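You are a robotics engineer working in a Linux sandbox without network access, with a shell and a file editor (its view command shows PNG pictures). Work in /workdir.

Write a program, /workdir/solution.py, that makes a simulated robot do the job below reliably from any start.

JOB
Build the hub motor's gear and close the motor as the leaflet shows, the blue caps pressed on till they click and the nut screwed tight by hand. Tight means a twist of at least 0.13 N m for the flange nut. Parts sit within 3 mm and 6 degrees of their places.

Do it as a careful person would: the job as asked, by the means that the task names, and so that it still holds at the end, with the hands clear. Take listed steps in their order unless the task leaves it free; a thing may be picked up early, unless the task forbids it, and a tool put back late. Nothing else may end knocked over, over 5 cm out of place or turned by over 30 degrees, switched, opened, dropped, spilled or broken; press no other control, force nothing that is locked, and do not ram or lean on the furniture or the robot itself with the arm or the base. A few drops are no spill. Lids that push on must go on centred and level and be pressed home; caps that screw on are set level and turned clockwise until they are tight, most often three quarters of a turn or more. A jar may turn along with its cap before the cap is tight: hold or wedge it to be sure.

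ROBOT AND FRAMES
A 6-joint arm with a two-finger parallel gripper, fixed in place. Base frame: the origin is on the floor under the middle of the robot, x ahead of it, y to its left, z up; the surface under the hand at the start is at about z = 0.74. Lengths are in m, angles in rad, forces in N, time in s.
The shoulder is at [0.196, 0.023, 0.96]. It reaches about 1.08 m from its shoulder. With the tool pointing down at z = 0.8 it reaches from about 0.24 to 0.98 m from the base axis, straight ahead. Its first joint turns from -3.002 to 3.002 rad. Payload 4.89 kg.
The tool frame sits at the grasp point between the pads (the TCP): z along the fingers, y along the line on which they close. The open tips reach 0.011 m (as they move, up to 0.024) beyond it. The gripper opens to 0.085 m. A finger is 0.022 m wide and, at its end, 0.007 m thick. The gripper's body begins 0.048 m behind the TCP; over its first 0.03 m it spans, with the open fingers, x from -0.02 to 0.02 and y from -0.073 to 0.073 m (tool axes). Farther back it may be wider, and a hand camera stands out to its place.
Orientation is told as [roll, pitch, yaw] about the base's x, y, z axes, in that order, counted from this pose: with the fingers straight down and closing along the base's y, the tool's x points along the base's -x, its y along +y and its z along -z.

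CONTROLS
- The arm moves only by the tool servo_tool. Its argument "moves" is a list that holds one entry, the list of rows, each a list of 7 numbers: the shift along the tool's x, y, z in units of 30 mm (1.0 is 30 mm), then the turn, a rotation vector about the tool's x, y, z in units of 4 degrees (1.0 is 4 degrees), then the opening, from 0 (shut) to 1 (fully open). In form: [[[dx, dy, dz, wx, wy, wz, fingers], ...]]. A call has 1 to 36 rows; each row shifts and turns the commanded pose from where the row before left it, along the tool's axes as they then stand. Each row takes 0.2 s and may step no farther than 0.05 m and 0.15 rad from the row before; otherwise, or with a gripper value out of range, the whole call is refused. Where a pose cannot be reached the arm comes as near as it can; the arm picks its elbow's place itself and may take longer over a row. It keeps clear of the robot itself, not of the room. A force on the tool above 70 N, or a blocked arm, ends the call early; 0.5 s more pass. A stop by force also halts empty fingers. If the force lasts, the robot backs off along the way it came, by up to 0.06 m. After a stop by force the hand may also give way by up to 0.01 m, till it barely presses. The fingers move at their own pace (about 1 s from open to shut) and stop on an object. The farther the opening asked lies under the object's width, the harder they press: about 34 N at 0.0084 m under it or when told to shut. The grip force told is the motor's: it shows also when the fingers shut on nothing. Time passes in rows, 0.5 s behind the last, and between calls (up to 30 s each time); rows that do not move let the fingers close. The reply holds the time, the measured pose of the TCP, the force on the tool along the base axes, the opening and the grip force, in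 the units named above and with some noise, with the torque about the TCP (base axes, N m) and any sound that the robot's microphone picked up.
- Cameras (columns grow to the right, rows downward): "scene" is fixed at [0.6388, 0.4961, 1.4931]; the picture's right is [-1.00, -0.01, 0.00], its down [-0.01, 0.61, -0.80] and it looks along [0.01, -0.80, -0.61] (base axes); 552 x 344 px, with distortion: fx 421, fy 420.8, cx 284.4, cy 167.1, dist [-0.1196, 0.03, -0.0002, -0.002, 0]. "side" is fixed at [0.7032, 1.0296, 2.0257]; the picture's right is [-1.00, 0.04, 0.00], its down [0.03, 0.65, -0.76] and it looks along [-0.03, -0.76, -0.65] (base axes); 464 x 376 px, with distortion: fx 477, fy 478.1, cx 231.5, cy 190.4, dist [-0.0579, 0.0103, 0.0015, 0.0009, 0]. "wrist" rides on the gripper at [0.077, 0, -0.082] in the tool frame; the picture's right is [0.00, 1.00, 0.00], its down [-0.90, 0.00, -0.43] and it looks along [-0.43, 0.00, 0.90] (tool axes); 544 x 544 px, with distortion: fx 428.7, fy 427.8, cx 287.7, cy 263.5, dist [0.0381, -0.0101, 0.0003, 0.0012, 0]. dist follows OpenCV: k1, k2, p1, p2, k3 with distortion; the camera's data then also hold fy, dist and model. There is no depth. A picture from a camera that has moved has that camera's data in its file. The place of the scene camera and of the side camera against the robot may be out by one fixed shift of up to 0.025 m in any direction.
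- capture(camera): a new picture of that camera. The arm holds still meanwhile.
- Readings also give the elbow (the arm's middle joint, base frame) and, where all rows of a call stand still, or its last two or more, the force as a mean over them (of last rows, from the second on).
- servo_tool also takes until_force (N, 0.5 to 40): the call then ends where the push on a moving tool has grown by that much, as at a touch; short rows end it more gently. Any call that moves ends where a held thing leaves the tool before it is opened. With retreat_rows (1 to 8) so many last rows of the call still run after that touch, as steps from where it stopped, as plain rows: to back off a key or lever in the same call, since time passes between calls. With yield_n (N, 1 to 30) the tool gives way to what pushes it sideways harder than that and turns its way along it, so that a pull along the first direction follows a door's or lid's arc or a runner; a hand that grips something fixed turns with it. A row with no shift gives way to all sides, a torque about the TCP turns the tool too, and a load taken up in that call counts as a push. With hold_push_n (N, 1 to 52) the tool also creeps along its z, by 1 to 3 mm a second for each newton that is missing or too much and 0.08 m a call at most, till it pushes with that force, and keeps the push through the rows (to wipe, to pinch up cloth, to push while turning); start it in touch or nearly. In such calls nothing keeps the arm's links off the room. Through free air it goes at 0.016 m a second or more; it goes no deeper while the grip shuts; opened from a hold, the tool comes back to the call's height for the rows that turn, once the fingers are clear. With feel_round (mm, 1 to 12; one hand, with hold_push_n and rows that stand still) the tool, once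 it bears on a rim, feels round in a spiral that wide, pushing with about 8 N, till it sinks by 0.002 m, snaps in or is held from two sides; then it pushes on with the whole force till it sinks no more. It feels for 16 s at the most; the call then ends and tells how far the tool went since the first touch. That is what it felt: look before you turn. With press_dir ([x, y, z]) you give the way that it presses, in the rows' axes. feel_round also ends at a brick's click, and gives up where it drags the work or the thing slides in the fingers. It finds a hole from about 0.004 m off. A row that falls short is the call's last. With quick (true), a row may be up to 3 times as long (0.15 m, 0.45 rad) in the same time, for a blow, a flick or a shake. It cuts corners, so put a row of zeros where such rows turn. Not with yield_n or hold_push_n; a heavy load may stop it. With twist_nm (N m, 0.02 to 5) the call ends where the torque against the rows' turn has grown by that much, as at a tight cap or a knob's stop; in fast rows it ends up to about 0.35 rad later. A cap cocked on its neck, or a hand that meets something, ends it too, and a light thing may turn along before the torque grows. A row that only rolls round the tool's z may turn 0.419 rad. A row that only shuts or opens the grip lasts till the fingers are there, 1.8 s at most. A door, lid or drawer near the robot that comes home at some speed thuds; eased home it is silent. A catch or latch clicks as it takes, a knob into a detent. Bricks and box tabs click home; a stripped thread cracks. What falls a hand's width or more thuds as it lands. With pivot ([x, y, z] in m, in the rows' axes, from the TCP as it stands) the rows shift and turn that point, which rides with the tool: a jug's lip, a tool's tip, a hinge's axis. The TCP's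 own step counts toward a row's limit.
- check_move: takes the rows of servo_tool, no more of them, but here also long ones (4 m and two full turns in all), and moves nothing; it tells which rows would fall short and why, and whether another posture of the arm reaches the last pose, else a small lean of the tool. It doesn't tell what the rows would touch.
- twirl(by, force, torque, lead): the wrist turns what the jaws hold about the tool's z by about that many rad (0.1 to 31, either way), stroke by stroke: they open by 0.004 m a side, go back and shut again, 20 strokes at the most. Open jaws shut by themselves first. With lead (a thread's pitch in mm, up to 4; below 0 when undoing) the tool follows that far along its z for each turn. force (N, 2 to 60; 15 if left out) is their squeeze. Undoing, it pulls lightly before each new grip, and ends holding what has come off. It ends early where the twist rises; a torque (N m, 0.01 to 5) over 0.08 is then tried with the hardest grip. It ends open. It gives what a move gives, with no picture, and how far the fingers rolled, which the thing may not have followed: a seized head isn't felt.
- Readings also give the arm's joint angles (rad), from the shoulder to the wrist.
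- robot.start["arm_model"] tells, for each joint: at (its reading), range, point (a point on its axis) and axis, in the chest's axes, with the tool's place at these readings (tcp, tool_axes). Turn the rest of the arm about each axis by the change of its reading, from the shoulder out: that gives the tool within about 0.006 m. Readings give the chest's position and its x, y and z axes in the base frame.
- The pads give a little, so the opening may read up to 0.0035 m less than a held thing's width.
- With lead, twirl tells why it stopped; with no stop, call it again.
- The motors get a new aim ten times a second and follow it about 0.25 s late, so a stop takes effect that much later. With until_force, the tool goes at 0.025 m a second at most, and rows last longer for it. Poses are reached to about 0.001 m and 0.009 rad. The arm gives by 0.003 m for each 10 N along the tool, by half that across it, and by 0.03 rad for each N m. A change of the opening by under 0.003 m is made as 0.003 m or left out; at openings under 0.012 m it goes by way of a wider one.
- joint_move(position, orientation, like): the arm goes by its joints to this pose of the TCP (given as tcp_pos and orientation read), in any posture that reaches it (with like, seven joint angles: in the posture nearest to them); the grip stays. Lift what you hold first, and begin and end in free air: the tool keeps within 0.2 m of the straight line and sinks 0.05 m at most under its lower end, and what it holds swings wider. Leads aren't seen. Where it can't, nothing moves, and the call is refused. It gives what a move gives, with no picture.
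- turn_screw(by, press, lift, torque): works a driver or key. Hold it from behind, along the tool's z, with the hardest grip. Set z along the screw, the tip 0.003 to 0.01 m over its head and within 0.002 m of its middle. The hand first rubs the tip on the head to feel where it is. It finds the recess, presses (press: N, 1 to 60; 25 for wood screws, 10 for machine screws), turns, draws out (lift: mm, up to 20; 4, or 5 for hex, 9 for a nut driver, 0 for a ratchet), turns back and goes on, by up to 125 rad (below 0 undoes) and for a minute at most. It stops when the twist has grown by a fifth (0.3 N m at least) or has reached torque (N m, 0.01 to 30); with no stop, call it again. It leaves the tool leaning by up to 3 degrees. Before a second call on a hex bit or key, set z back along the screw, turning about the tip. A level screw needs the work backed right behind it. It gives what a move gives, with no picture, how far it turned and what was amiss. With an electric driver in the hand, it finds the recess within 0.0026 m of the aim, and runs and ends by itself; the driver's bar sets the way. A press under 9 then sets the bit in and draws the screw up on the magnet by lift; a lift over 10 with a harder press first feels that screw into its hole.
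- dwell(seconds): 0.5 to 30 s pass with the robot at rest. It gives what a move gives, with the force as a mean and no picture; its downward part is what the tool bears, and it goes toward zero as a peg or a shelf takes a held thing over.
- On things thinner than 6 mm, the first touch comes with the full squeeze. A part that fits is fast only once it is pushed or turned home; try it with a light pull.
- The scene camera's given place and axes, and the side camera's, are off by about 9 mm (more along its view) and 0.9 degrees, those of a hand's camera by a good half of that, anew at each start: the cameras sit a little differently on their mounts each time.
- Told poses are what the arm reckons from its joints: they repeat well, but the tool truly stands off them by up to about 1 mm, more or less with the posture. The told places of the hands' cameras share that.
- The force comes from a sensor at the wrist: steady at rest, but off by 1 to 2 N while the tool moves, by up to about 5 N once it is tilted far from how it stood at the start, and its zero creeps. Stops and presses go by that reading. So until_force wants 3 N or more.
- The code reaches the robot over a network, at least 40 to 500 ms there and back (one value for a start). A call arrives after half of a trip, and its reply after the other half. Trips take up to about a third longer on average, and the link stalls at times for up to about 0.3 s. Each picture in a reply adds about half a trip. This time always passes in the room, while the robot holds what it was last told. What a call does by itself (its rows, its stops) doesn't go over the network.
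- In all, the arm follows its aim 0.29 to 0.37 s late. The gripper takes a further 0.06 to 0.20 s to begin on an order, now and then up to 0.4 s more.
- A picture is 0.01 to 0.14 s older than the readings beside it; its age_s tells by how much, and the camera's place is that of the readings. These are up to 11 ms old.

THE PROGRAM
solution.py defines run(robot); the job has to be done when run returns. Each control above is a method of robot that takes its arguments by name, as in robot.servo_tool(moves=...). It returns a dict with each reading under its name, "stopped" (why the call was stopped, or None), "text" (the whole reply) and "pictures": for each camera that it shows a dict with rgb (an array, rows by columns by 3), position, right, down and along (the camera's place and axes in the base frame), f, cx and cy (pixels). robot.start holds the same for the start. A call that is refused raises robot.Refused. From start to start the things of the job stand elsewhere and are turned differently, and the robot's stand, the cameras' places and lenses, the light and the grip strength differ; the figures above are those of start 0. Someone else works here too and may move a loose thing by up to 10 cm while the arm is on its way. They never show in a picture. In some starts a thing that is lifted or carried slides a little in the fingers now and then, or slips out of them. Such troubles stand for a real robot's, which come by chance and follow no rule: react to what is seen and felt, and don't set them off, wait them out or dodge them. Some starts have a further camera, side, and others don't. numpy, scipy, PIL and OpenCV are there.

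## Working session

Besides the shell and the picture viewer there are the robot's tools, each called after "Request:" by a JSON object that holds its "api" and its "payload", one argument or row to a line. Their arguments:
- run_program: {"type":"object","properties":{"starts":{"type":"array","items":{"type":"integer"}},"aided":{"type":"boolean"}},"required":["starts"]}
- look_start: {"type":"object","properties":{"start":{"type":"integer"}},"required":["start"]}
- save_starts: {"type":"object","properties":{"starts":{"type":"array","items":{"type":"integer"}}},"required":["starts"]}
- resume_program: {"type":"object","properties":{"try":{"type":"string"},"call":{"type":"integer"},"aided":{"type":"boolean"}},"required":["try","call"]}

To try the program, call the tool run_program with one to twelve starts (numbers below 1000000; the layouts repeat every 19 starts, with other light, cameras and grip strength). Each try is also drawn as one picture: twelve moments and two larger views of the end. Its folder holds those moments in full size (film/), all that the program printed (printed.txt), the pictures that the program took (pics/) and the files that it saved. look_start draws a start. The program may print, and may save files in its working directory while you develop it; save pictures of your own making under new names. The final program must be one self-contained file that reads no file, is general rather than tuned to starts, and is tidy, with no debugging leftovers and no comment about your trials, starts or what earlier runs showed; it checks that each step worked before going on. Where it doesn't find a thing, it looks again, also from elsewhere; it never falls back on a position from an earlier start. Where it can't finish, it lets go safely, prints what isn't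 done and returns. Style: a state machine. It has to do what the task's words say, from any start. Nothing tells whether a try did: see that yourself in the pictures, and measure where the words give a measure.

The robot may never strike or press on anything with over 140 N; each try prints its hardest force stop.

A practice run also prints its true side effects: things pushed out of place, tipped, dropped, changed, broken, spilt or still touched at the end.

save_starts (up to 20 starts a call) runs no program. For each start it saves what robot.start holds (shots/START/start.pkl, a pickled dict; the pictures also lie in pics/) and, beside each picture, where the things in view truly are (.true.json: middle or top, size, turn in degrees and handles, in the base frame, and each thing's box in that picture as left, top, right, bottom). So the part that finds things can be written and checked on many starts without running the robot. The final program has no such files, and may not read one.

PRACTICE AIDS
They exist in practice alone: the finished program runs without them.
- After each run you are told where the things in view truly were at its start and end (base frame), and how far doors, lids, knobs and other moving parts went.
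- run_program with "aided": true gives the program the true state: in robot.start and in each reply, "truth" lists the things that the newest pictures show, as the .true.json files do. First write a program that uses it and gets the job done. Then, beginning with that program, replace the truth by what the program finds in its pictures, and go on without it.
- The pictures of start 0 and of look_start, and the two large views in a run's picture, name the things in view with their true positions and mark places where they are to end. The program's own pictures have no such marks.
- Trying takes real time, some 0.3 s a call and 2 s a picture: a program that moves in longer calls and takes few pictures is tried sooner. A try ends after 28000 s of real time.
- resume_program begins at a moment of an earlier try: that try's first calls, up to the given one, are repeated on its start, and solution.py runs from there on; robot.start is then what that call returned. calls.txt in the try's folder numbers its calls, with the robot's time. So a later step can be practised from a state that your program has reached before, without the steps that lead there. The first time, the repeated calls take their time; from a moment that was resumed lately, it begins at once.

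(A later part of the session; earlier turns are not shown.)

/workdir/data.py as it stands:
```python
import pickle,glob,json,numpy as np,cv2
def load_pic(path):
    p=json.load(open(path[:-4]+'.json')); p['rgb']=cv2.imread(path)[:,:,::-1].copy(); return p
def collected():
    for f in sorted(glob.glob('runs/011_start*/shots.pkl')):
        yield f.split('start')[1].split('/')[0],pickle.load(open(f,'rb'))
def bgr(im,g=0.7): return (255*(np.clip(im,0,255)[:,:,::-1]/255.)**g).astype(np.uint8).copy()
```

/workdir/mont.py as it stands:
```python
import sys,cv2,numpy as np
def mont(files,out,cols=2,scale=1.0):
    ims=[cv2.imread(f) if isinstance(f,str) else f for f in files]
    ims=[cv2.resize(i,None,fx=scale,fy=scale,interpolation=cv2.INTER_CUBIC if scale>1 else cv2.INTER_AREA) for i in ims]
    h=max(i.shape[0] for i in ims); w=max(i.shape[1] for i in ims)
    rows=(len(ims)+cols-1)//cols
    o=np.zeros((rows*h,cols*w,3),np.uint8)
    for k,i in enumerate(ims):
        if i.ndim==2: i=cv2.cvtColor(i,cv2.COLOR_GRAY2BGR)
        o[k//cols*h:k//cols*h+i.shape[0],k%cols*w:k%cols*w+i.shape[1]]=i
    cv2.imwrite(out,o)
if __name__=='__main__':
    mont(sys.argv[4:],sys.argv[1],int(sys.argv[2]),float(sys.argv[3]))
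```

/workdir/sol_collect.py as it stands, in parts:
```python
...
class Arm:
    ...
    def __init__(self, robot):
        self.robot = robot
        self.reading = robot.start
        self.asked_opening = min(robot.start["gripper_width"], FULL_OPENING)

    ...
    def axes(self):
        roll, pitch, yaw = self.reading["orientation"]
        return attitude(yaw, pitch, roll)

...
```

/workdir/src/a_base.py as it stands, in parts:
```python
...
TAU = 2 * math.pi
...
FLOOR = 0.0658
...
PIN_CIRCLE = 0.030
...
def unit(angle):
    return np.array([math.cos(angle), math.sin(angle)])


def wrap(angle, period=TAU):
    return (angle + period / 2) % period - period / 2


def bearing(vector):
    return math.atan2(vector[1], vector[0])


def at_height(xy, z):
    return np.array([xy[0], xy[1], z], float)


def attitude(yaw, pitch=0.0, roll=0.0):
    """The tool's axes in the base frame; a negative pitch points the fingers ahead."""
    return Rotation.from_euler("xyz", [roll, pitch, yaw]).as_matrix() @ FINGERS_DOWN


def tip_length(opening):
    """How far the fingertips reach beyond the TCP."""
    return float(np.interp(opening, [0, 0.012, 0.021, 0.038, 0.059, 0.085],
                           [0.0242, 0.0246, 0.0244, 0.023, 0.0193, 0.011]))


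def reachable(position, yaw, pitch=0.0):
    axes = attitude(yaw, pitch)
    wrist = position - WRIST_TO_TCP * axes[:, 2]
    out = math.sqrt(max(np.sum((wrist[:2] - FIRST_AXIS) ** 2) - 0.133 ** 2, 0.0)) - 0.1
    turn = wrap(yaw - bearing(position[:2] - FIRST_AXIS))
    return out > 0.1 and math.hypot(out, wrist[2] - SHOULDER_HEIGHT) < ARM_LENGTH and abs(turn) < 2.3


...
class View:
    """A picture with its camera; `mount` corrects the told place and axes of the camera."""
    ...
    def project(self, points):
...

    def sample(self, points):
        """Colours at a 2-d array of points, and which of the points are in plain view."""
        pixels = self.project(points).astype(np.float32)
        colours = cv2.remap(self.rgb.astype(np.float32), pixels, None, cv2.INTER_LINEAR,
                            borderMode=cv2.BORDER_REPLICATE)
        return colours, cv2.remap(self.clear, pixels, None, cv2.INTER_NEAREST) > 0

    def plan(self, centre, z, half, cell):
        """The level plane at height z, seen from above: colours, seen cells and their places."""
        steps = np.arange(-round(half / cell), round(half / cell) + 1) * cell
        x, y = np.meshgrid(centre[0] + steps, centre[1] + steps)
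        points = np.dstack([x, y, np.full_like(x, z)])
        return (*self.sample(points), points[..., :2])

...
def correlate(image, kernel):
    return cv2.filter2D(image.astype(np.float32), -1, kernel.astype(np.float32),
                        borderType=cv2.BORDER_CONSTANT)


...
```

View /workdir/v/a.png

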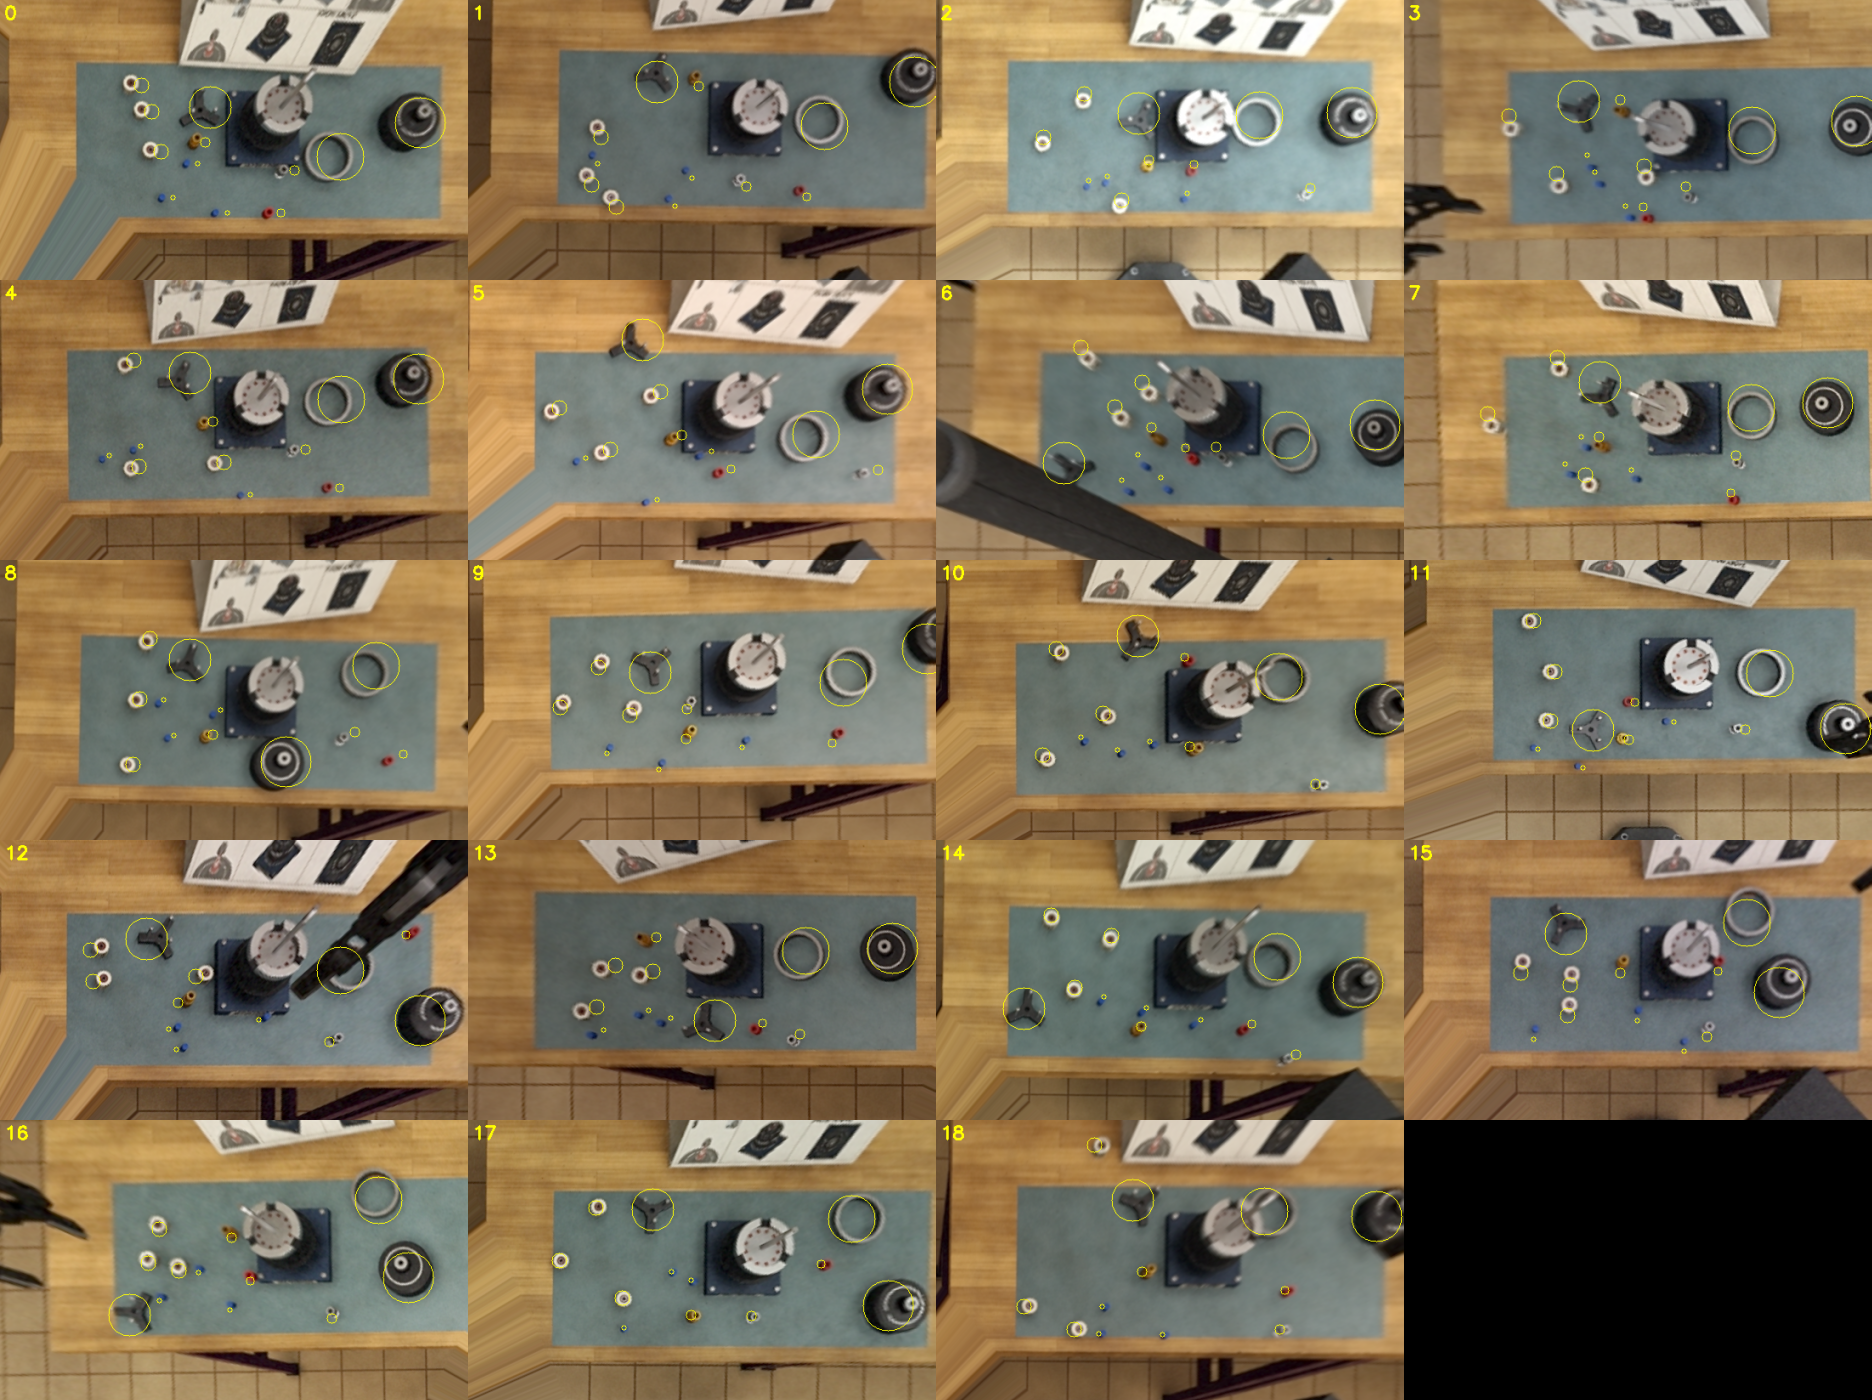

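```bash
cd /workdir; cat > t4.py <<'E'
exec(open('src/a_base.py').read())
from data import *
from mont import mont
K={'axle spacer':(.012,.022),'flange nut':(.014,.022),'pin cap':(.0105,.022),'sun gear':(.022,.022),'planet gear':(.012,.028),'planet carrier':(.029,.065),'ring gear':(.013,.07),'motor cover':(.045,.08)}
ims=[]
for s,d in collected():
    if s not in('20','24','28','32','34'): continue
    for k,(h,half) in K.items():
        sh=[x for x in d['shots'] if x[0]=='look '+k][0]
        v=View(sh[1]['pictures']['wrist'],d['mount'])
        ts=[t for t in sh[1]['truth'] if t['name']==k]
        t=min(ts,key=lambda t:np.linalg.norm(v.project(np.array(t['centre']))-[288,190]))
        im=v.plan(t['centre'],d['motor'][2]-FLOOR+h,half,half/110)[0]
        ims.append(bgr(im)[:221,:221])
mont(ims,'v/a.png',8,1)
E
python3 t4.py; python3 - <<'E'
import pickle
for r in ('006','007','008','009','010'):
    try:
        sh=pickle.load(open(f'/workdir/runs/{r}_start0/shots.pkl','rb')); print(r,[s[0] for s in sh])
    except Exception as e: print(r,e)
E
```

```text
006 ['tiny', 'tiny', 'tiny', 'tiny', 'tiny', 'tiny', 'car_over', 'car_grip', 'car_lift', 'car_above', 'car_seat', 'car_done', 'sun_over', 'sun_grip', 'sun_lift', 'sun_above', 'sun_seat', 'sun_done']
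007 ['pl0_over', 'pl0_grip', 'pl0_lift', 'pl0_above', 'pl0_seat', 'pl_done', 'pl1_over', 'pl1_grip', 'pl1_lift', 'pl1_above', 'pl1_seat', 'pl_done', 'far_over', 'pl2_over', 'pl2_grip', 'pl2_lift', 'pl2_above', 'pl2_seat', 'pl_done', 'cap0_over', 'cap0_grip', 'cap0_lift', 'cap0_above', 'cap0_seat', 'cap_mid', 'cap_done', 'cap1_over', 'cap1_grip', 'cap1_lift', 'cap1_above', 'cap1_seat', 'cap_mid', 'cap_done', 'cap2_over', 'cap2_grip', 'cap2_lift', 'cap2_above', 'cap2_seat', 'cap_mid', 'cap_done']
008 ['ring_over', 'ring_grip', 'ring_lift', 'ring_above', 'ring_seat', 'ring_done', 'cov_over', 'cov_grip', 'cov_lift', 'cov_above', 'cov_seat', 'cov_done', 'sp_over', 'sp_grip', 'sp_lift', 'sp_above', 'sp_seat', 'sp_done', 'nut_over', 'nut_grip', 'nut_lift', 'nut_above', 'nut_seat']
009 ['nut_over', 'nut_grip', 'nut_lift', 'nut_above', 'nut_seat', 'nut_tw', 'nut_tw', 'nut_tw']
010 ['nut_tw', 'nut_tw', 'nut_tw', 'nut_tw', 'nut_tw', 'nut_tw', 'nut_end']
```

View /workdir/v/a.png

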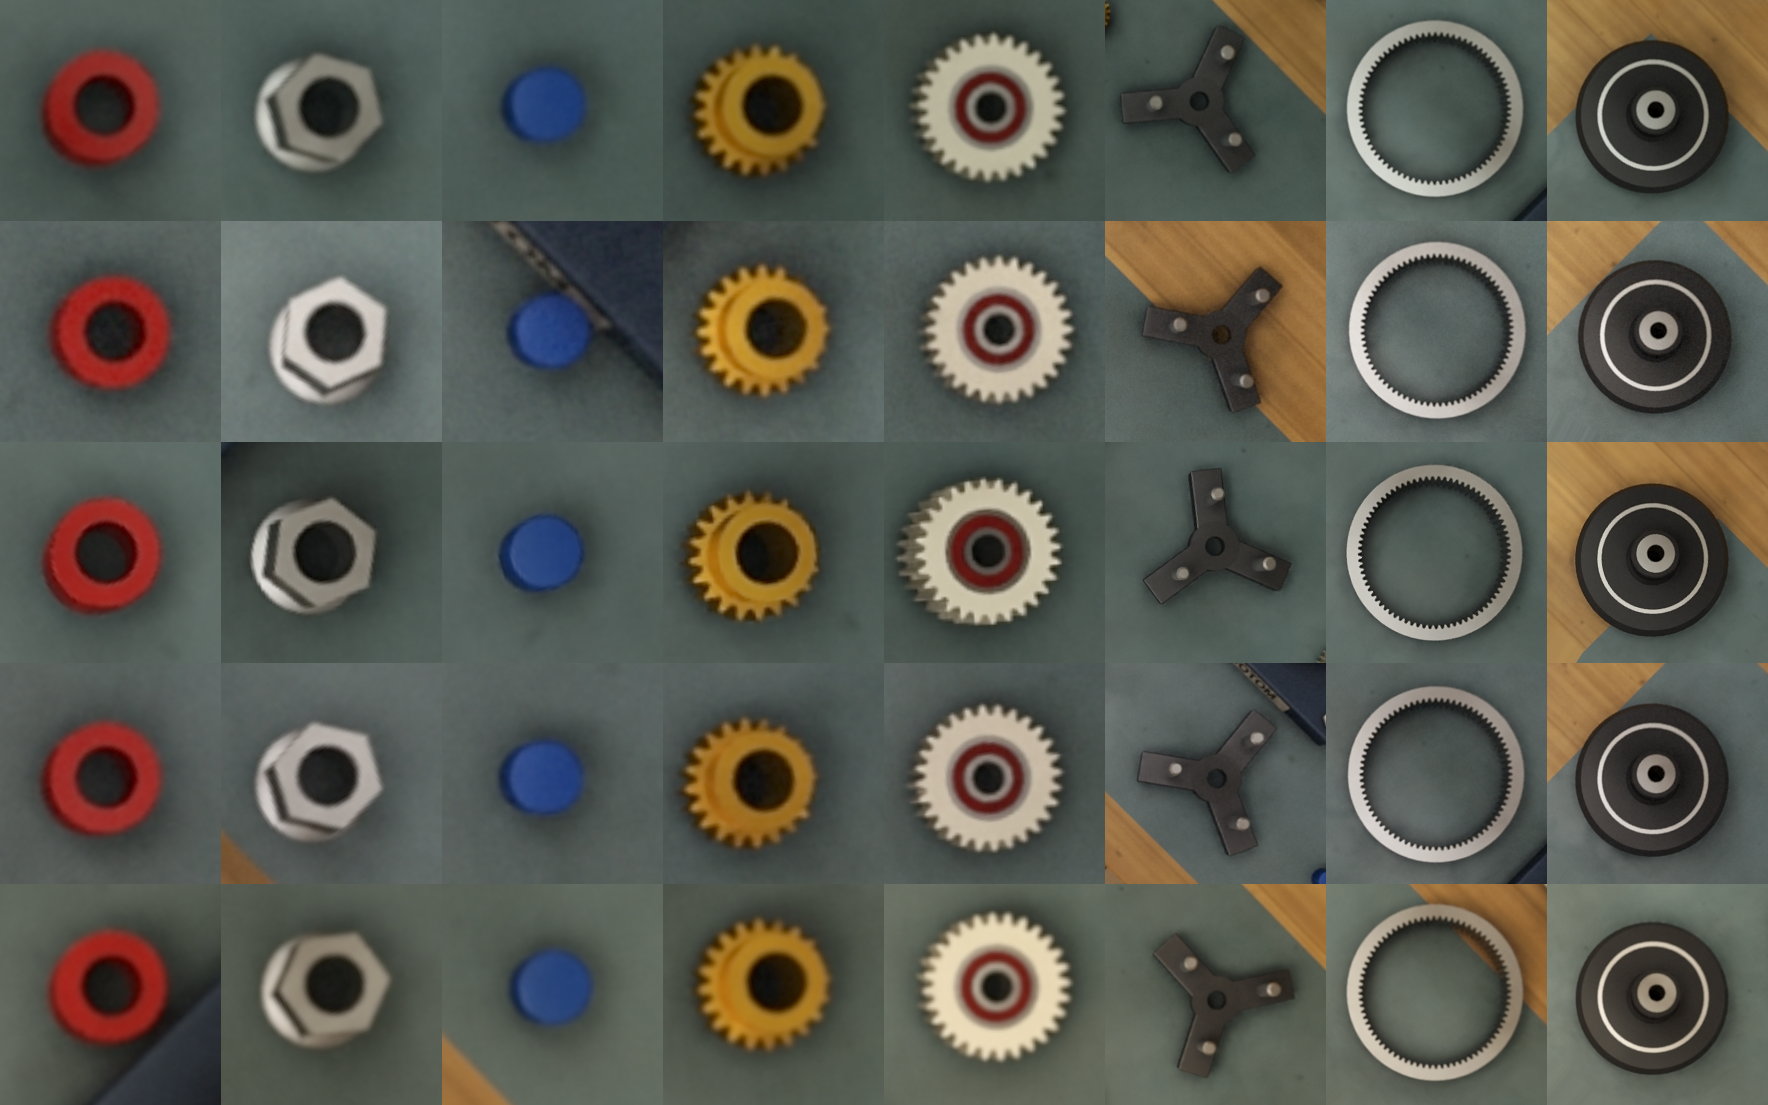

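```bash
cd /workdir; cat > t5.py <<'E'
import pickle,numpy as np,cv2
from data import *
from mont import mont
want={'006':['car_lift','car_above','sun_lift','sun_above'],'007':['pl1_lift','pl1_above','cap1_lift','cap1_above'],'008':['ring_lift','ring_above','cov_lift','cov_above','sp_lift','sp_above'],'009':['nut_lift','nut_above']}
ims=[]
for r,tags in want.items():
    for s in pickle.load(open(f'runs/{r}_start0/shots.pkl','rb')):
        if s[0] in tags:
            im=bgr(s[1]['pictures']['wrist']['rgb'],0.6)[110:544,50:520].copy(); cv2.putText(im,s[0],(5,22),0,0.7,(0,255,255),2); ims.append(im)
mont(ims,'v/a.png',4,1)
E
python3 t5.py
```

```text
(no output)
```

View /workdir/v/a.png

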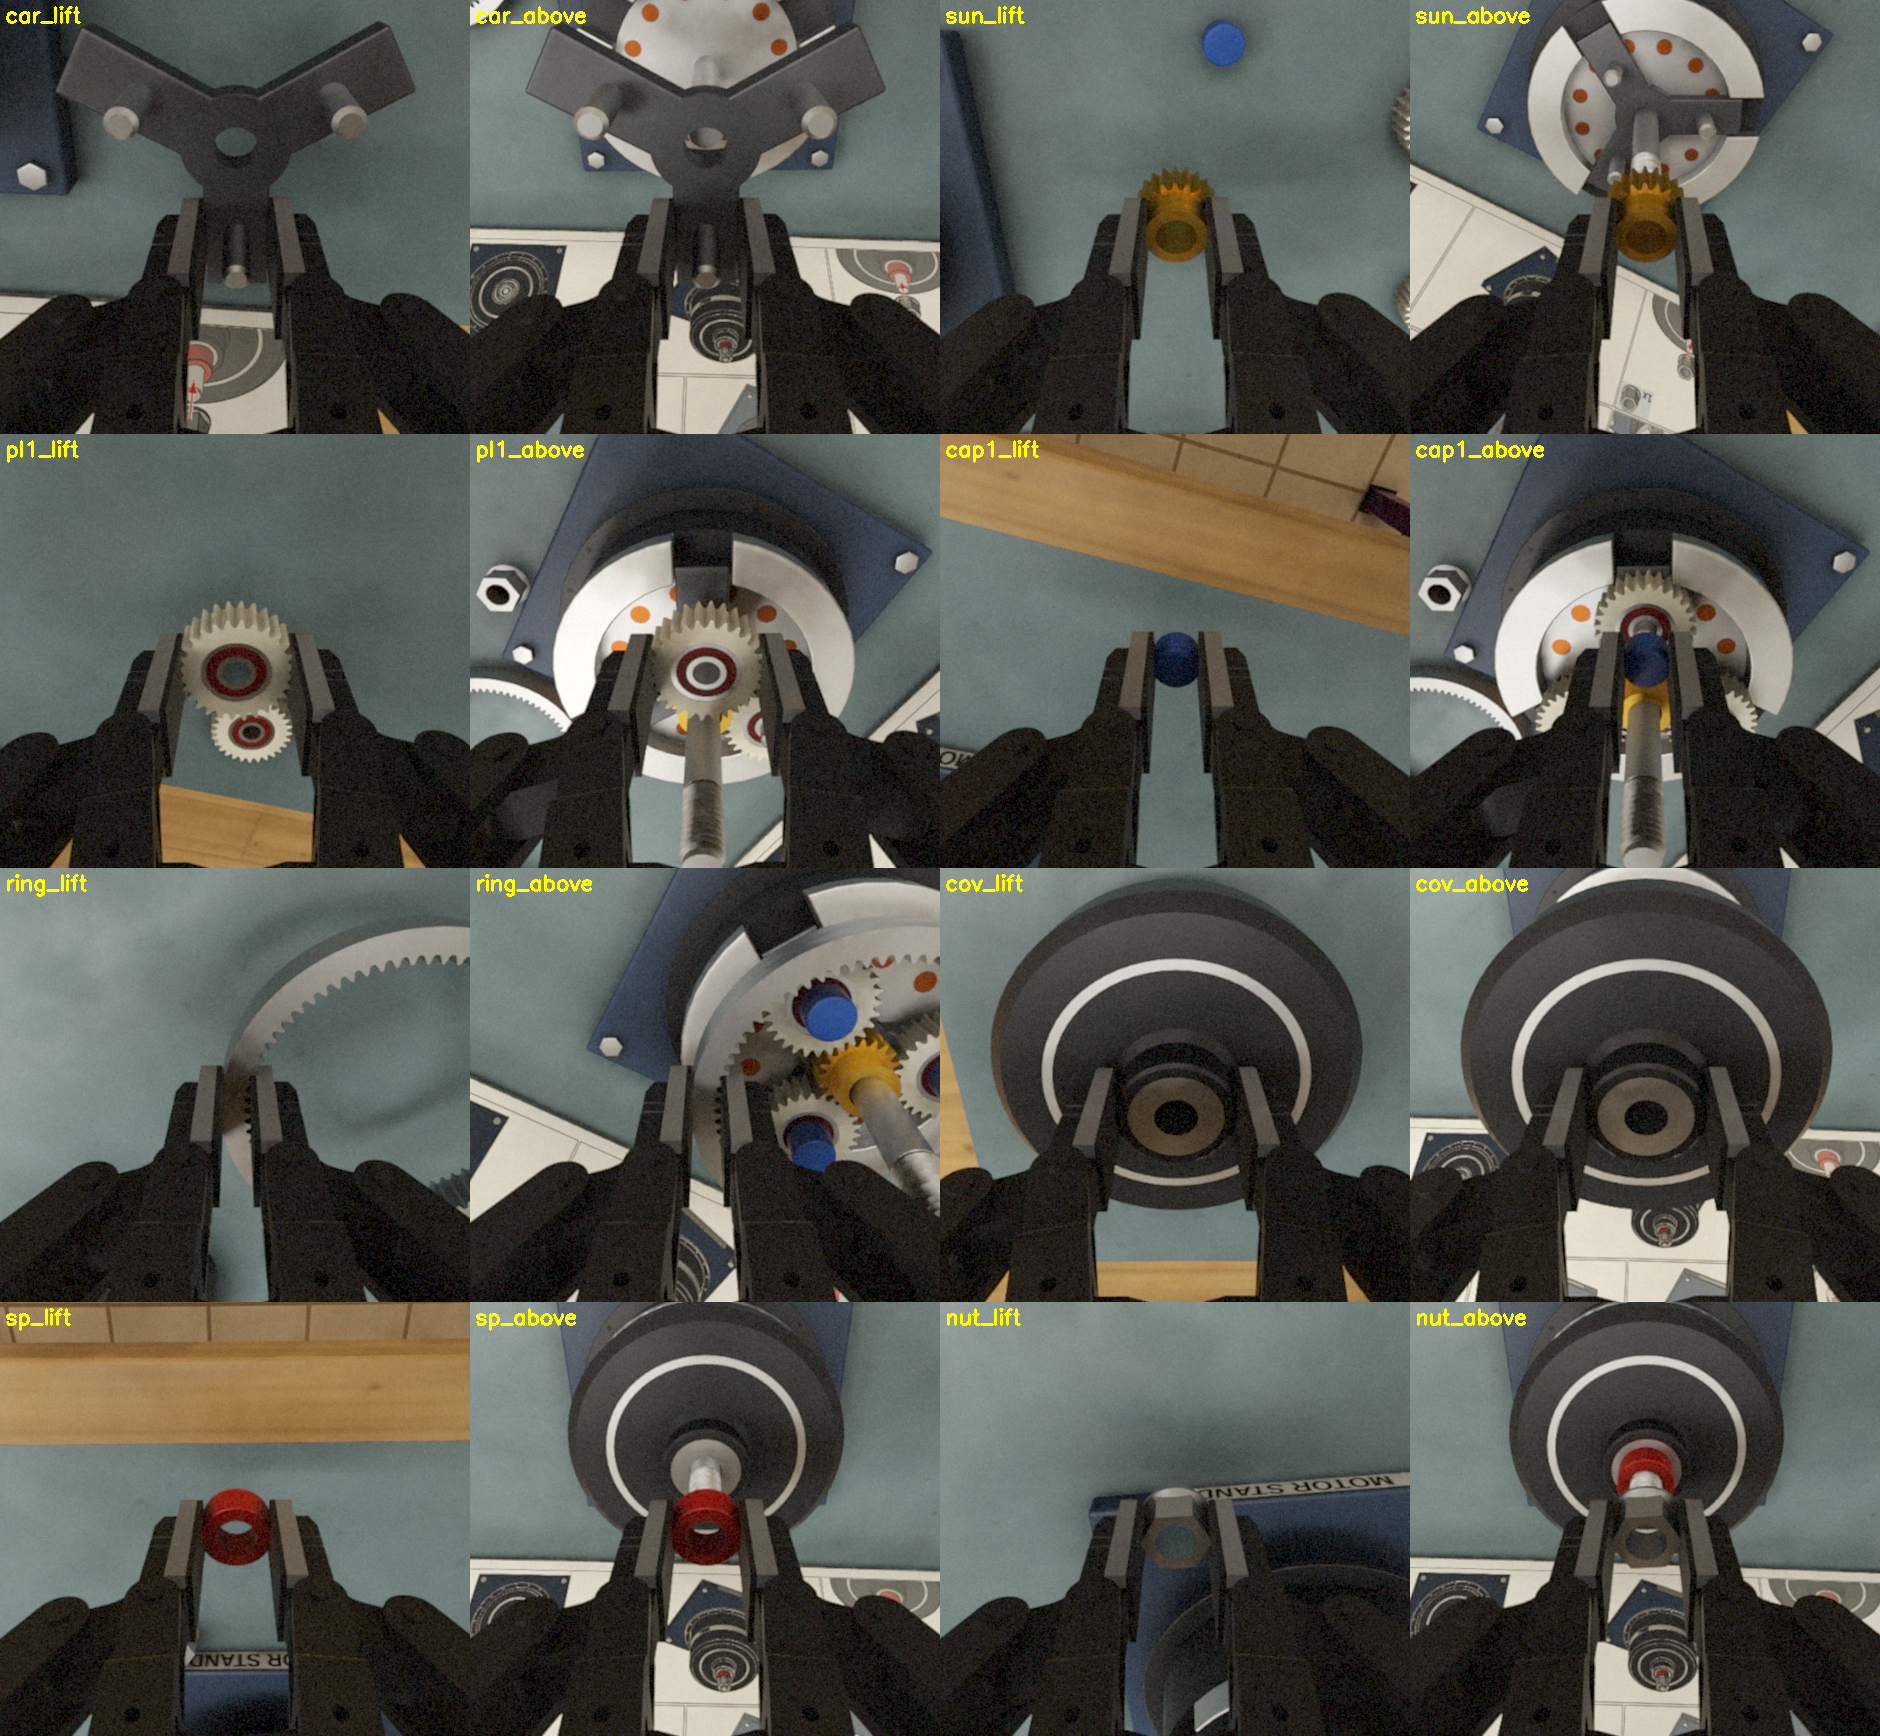

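```bash
cd /workdir; python3 - <<'E'
s=open('src/a_base.py').read()
s=s.replace('''    def sample(self, points):''','''    def hide(self, corners):
        """Leaves out what lies behind the convex body with these corners."""
        hull = cv2.convexHull(np.round(self.project(corners)).astype(np.int32))
        cv2.fillConvexPoly(self.clear, hull, 0)

    def sample(self, points):''')
s=s.replace('''def reachable(position''','''def finger_sections(opening):
    """Cross-sections of a finger in the tool frame: z, inner y, outer y and half the width."""
    half = opening / 2
    knuckle = 0.063 + 0.12 * opening
    above_tip = np.array([0.0, 0.017, 0.020, 0.038, 0.046, 0.056, 0.086, 0.100])
    inner = [half, half, half, half, half, 0.6 * half, 0.0, 0.0]
    outer = [*(half + np.array([0.0075, 0.0075, 0.015, 0.019, 0.031, 0.034])), knuckle, knuckle]
    width = [0.011, 0.011, 0.011, 0.0135, 0.0195, 0.0195, 0.0195, 0.0195]
    return np.c_[tip_length(opening) - above_tip, inner, outer, width]


def reachable(position''')
open('src/a_base.py','w').write(s)
E
cat > t6.py <<'E'
exec(open('src/a_base.py').read())
from data import *
from mont import mont
import pickle
want={'006':['car_over','sun_lift'],'007':['pl1_lift','cap1_lift','cap_mid'],'008':['ring_lift']}
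ims=[]
def draw(s,mount):
    v=View(s[1]['pictures']['wrist'],mount); r=s[2]; ro,pi,ya=r['orientation']; A=attitude(ya,pi,ro); p=np.array(r['tcp_pos'])
    im=cv2.resize(bgr(v.rgb,0.45),None,fx=1.5,fy=1.5)
    S=finger_sections(r['gripper_width'])
    for sg in (1,):
        for a,b in zip(S,S[1:]):
            c=np.array([[x*q[3],sg*y,q[0]] for q in (a,b) for x in (-1,1) for y in q[1:3]])
            h=cv2.convexHull(np.round(v.project(p+c@A.T)*1.5).astype(np.int32)); cv2.polylines(im,[h],True,(0,255,255),1)
    cv2.putText(im,'%.3f'%r['gripper_width'],(5,422),0,0.7,(0,255,255),2)
    ims.append(im[400:])
seen=set()
for r,tags in want.items():
    for s in pickle.load(open(f'runs/{r}_start0/shots.pkl','rb')):
        if s[0] in tags and s[0] not in seen: seen.add(s[0]); draw(s,[0,0.0014,-0.011,0.0029,-0.0044,-0.0021])
for s,d in list(collected())[:2]: draw(d['shots'][11],d['mount'])
mont(ims,'v/a.png',2,1)
E
python3 t6.py
```

```text
(no output)
```

View /workdir/v/a.png

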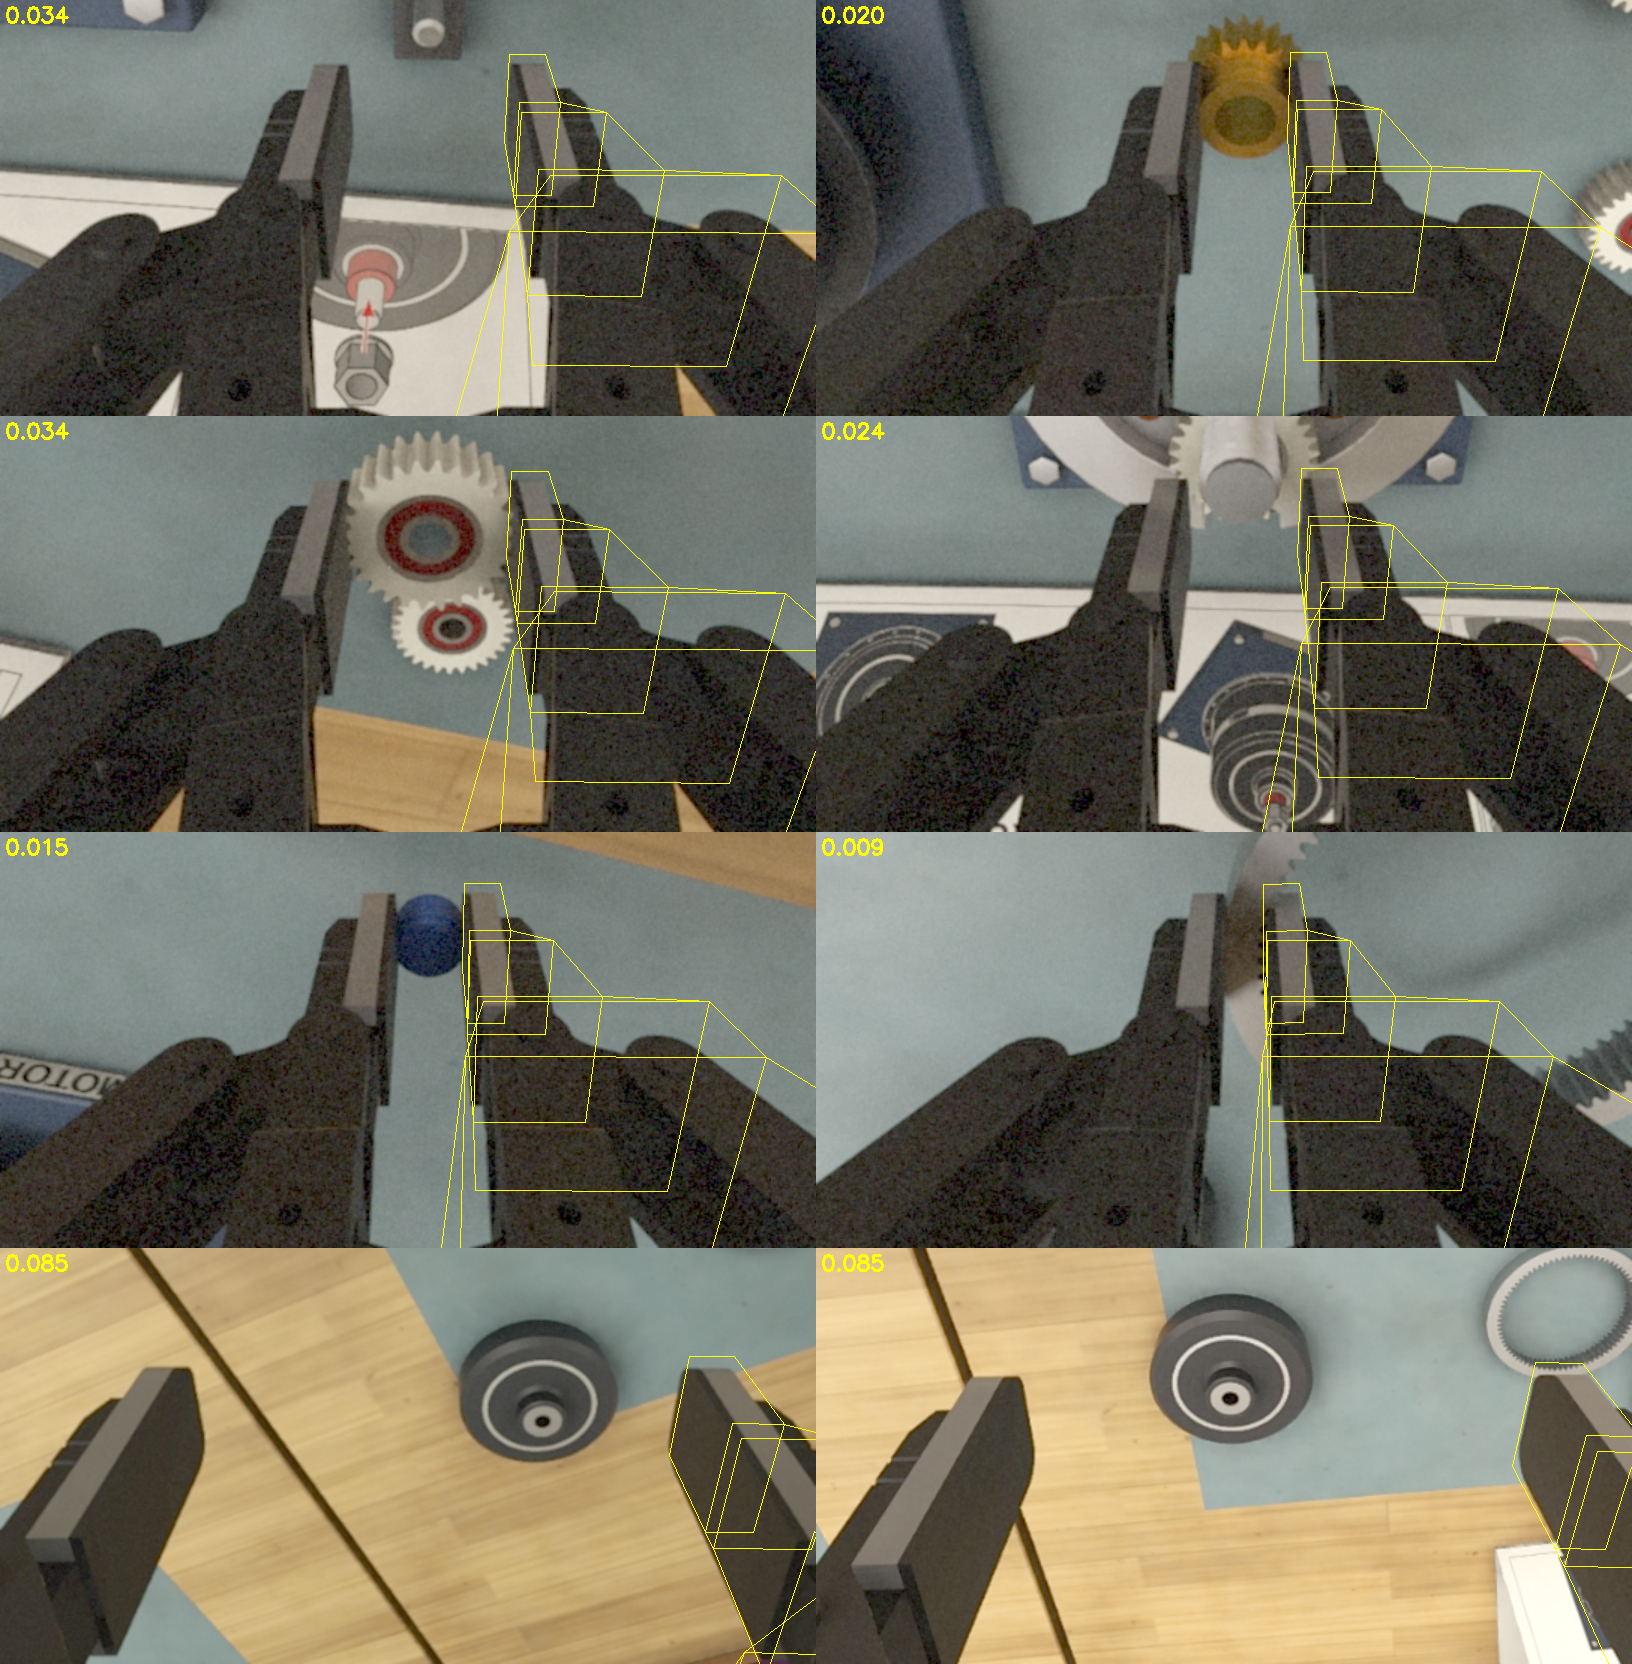

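```bash
cd /workdir; cat > src/b_parts.py <<'E'


# ---------------------------------------------------------------- the parts

def circle(radius, z):
    """Edge points of a level circle, as rows of x, y, z and the direction of the normal."""
    angles = np.linspace(0, TAU, int(np.clip(radius * 5000, 24, 120)), endpoint=False)
    return np.c_[radius * np.cos(angles), radius * np.sin(angles), np.full_like(angles, z), angles]


def straight(start, end, z, count):
    points = np.linspace(start, end, count)
    return np.c_[points, np.full(count, z), np.full(count, bearing(np.subtract(end, start)) - TAU / 4)]


def turned(edges, turn):
    c, s = unit(turn)
    return np.c_[edges[:, :2] @ np.array([[c, s], [-s, c]]), edges[:, 2], edges[:, 3] + turn]


def repeated(edges, times):
    return np.vstack([turned(edges, k * TAU / times) for k in range(times)])


@dataclass(frozen=True, eq=False)
class Kind:
    """A kind of part: its size, how it looks from above and how the fingers take it."""
    name: str
    radius: float
    height: float
    face: float             # height of the face that shows best
    edges: np.ndarray       # edges that show from every side
    foot: np.ndarray        # edges that show on the side towards the camera
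    period: float = 0.0     # the turn after which the outline repeats; 0 if it is round


NO_EDGES = np.zeros((0, 4))
ARM_EDGES = np.vstack([straight((0.016, -0.0095), (0.049, -0.0095), 0.009, 16),
                       straight((0.050, -0.008), (0.050, 0.008), 0.009, 8),
                       straight((0.049, 0.0095), (0.016, 0.0095), 0.009, 16),
                       circle(0.0033, 0.029) + [PIN_CIRCLE, 0, 0, 0]])
HEXAGON = repeated(straight((0.0095, -0.0045), (0.0095, 0.0045), 0.014, 8), 6)

CARRIER = Kind("planet carrier", 0.051, 0.029, 0.009,
               np.vstack([repeated(ARM_EDGES, 3), circle(0.0063, 0.009)]), NO_EDGES, TAU / 3)
SUN = Kind("sun gear", 0.0135, 0.022, 0.022,
           np.vstack([circle(0.0061, 0.022), circle(0.0096, 0.022)]), NO_EDGES)
PLANET = Kind("planet gear", 0.0185, 0.012, 0.012,
              np.vstack([circle(0.0038, 0.012), circle(0.0061, 0.012), circle(0.0094, 0.012)]), NO_EDGES)
CAP = Kind("pin cap", 0.0075, 0.0105, 0.0105, circle(0.0073, 0.0105), circle(0.0073, 0.0))
RING = Kind("ring gear", 0.056, 0.013, 0.013, circle(0.0558, 0.013), NO_EDGES)
COVER = Kind("motor cover", 0.061, 0.045, 0.027,
             np.vstack([circle(0.0397, 0.027), circle(0.0431, 0.027),
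                        circle(0.0062, 0.045), circle(0.014, 0.045)]), NO_EDGES)
SPACER = Kind("axle spacer", 0.011, 0.012, 0.012,
              np.vstack([circle(0.0062, 0.012), circle(0.011, 0.012)]), circle(0.011, 0.0))
NUT = Kind("flange nut", 0.012, 0.014, 0.014, np.vstack([circle(0.006, 0.014), HEXAGON]), NO_EDGES, TAU / 6)
KINDS = (COVER, RING, CARRIER, PLANET, SUN, SPACER, NUT, CAP)


@dataclass
class Sighting:
    kind: Kind
    place: np.ndarray       # the middle of the part's foot
    turn: float
    score: float


def edge_field(view, centre, z, half, cell):
    """Edges in a level plane: the angle is twice that of the normal, the size is 0 to 1."""
    colours, seen, places = view.plan(centre, z, half, cell)
    pixel = np.linalg.norm(view.origin - at_height(centre, z)) / view.focal[0]
    blur = max(0.9 * pixel / cell, 0.6)
    smooth = cv2.GaussianBlur(np.sqrt(colours + 4), (0, 0), blur)
    down, right = np.gradient(smooth, axis=(0, 1))
    slopes = (right + 1j * down) * blur
    power = (abs(slopes) ** 2).sum(-1)
    return (slopes ** 2).sum(-1) / (power + EDGE_CONTRAST ** 2) * seen, seen, places


EDGE_CONTRAST = 0.6


def outline(kind, turn, towards_camera):
    """The part's visible edges, moved along the line of sight into the plane of its face."""
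    foot = turned(kind.foot, turn)
    foot = foot[np.cos(foot[:, 3] - bearing(towards_camera)) > 0.3]
    edges = np.vstack([turned(kind.edges, turn), foot])
    shift = (kind.face - edges[:, 2:3]) / (towards_camera[2] - edges[:, 2:3] + kind.face)
    return edges[:, :2] + shift * (towards_camera[:2] - edges[:, :2]), edges[:, 3]


def fit_part(view, kind, near, reach, turn=None, swing=0.1):
    """The best match of a part's outline within `reach` of a place, at that place's height."""
    cell = 0.0005 if kind.radius > 0.03 else 0.00025
    face = near + [0, 0, kind.face]
    field, seen, places = edge_field(view, near, face[2], kind.radius + reach + 0.012, cell)

    def scores(shifts, angle):
        points, normals = outline(kind, angle, view.origin - at_height(near[:2] + shifts.mean(0), face[2]))
        cells = ((near[:2] + shifts[:, None] + points - places[0, 0]) / cell).T[::-1]
        values = ndimage.map_coordinates(field, cells, order=1)
        return (values.T * np.exp(-2j * normals)).real.mean(1)

    def grid(middle, half, count):
        steps = np.linspace(-half, half, count)
        return middle + np.stack(np.meshgrid(steps, steps), -1).reshape(-1, 2)

    if not kind.period:
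        turn, swing = 0.0, 0.0
    elif turn is None:
        turn, swing = 0.0, kind.period / 2
    shift, count = np.zeros(2), 2 * math.ceil(reach / (2.5 * cell)) + 1
    turn_count = 2 * math.ceil(swing * kind.radius / (4 * cell)) + 1
    for _ in range(3):
        shifts, angles = grid(shift, reach, count), turn + np.linspace(-swing, swing, turn_count)
        table = np.array([scores(shifts, angle) for angle in angles])
        i, j = np.unravel_index(np.argmax(table), table.shape)
        shift, turn = shifts[j], angles[i]
        reach, swing = 2 * reach / (count - 1), 2 * swing / max(turn_count - 1, 1)
        count, turn_count = 7, min(turn_count, 7)
    return Sighting(kind, near + [*shift, 0], float(turn), float(table[i, j]))


def candidates(view, kind, centre, bench, half):
    """Places where the outline of the part's face stands out, the clearest first."""
    cell = 0.0015 if kind.radius > 0.03 else 0.001
    field, seen, places = edge_field(view, centre, bench + kind.face, half, cell)
    size = round(kind.radius / cell) + 1
    turns = np.arange(0, kind.period, 2 * cell / kind.radius) if kind.period else [0.0]
    scores = []
    for turn in turns:
        edges = turned(kind.edges[kind.edges[:, 2] == kind.face], turn)
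        columns, rows = np.round(edges[:, :2] / cell).astype(int).T + size
        kernel = np.zeros((2 * size + 1, 2 * size + 1), complex)
        np.add.at(kernel, (rows, columns), np.exp(2j * edges[:, 3]) / len(edges))
        scores.append(correlate(field.real, kernel.real) + correlate(field.imag, kernel.imag))
    best = np.max(scores, 0)
    peaks = np.argwhere((best == ndimage.maximum_filter(best, size)) & (best > 0.15))
    peaks = sorted(map(tuple, peaks), key=lambda peak: -best[peak])
    return [Sighting(kind, at_height(places[peak], bench), turns[np.argmax([s[peak] for s in scores])],
                     best[peak]) for peak in peaks]
E
cat > t7.py <<'E'
exec(open('src/a_base.py').read()); exec(open('src/b_parts.py').read())
from data import *
from mont import mont
import time
# radial edge profiles to get exact radii
out={}
for s,d in collected():
    b=d['motor'][2]-FLOOR
    for k in KINDS:
        for sh in [x for x in d['shots'] if x[0]=='look '+k.name]:
            v=View(sh[1]['pictures']['wrist'],d['mount'])
            ts=[t for t in sh[1]['truth'] if t['name']==k.name]
            t=min(ts,key=lambda t:np.linalg.norm(v.project(np.array(t['centre']))-[288,190]))
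            t0=time.time()
            f=fit_part(v,k,at_height(t['centre'],b),0.011 if k is CARRIER else 0.004)
            out.setdefault(k.name,[]).append([*(f.place[:2]-t['centre'][:2])*1000,f.score,math.degrees(wrap(f.turn-math.radians(t['yaw']),k.period or TAU)),time.time()-t0])
np.set_printoptions(precision=2,suppress=True,linewidth=150)
for k,a in out.items():
    a=np.array(a); print(k,len(a),'mean',a.mean(0),'sd',a.std(0),'min score',a[:,2].min().round(2))
E
python3 t7.py
```

```text
motor cover 11 mean [ -0.1   -0.39   0.96 -17.09   0.03] sd [  0.67   0.72   0.01 118.76   0.02] min score 0.96
ring gear 11 mean [-0.36 -0.26  0.93 22.18  0.03] sd [  0.72   0.73   0.01 101.2    0.02] min score 0.9
planet carrier 11 mean [  0.48  -2.4    0.56 -29.97   0.47] sd [6.33 4.66 0.05 0.46 0.12] min score 0.49
planet gear 33 mean [-0.23 -0.18  0.95 28.18  0.02] sd [  0.9    0.81   0.02 102.74   0.01] min score 0.9
sun gear 11 mean [ -0.28  -0.25   0.77 -20.73   0.01] sd [  0.88   0.96   0.05 104.24   0.  ] min score 0.67
axle spacer 11 mean [ -0.23  -0.2    0.83 -11.91   0.01] sd [ 0.7   0.76  0.02 94.13  0.  ] min score 0.79
flange nut 11 mean [ 0.07 -0.2   0.91  0.15  0.04] sd [0.82 0.7  0.02 0.6  0.01] min score 0.87
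pin cap 33 mean [-0.31 -0.12  0.73 24.36  0.01] sd [  0.77   0.8    0.03 113.98   0.  ] min score 0.68
```

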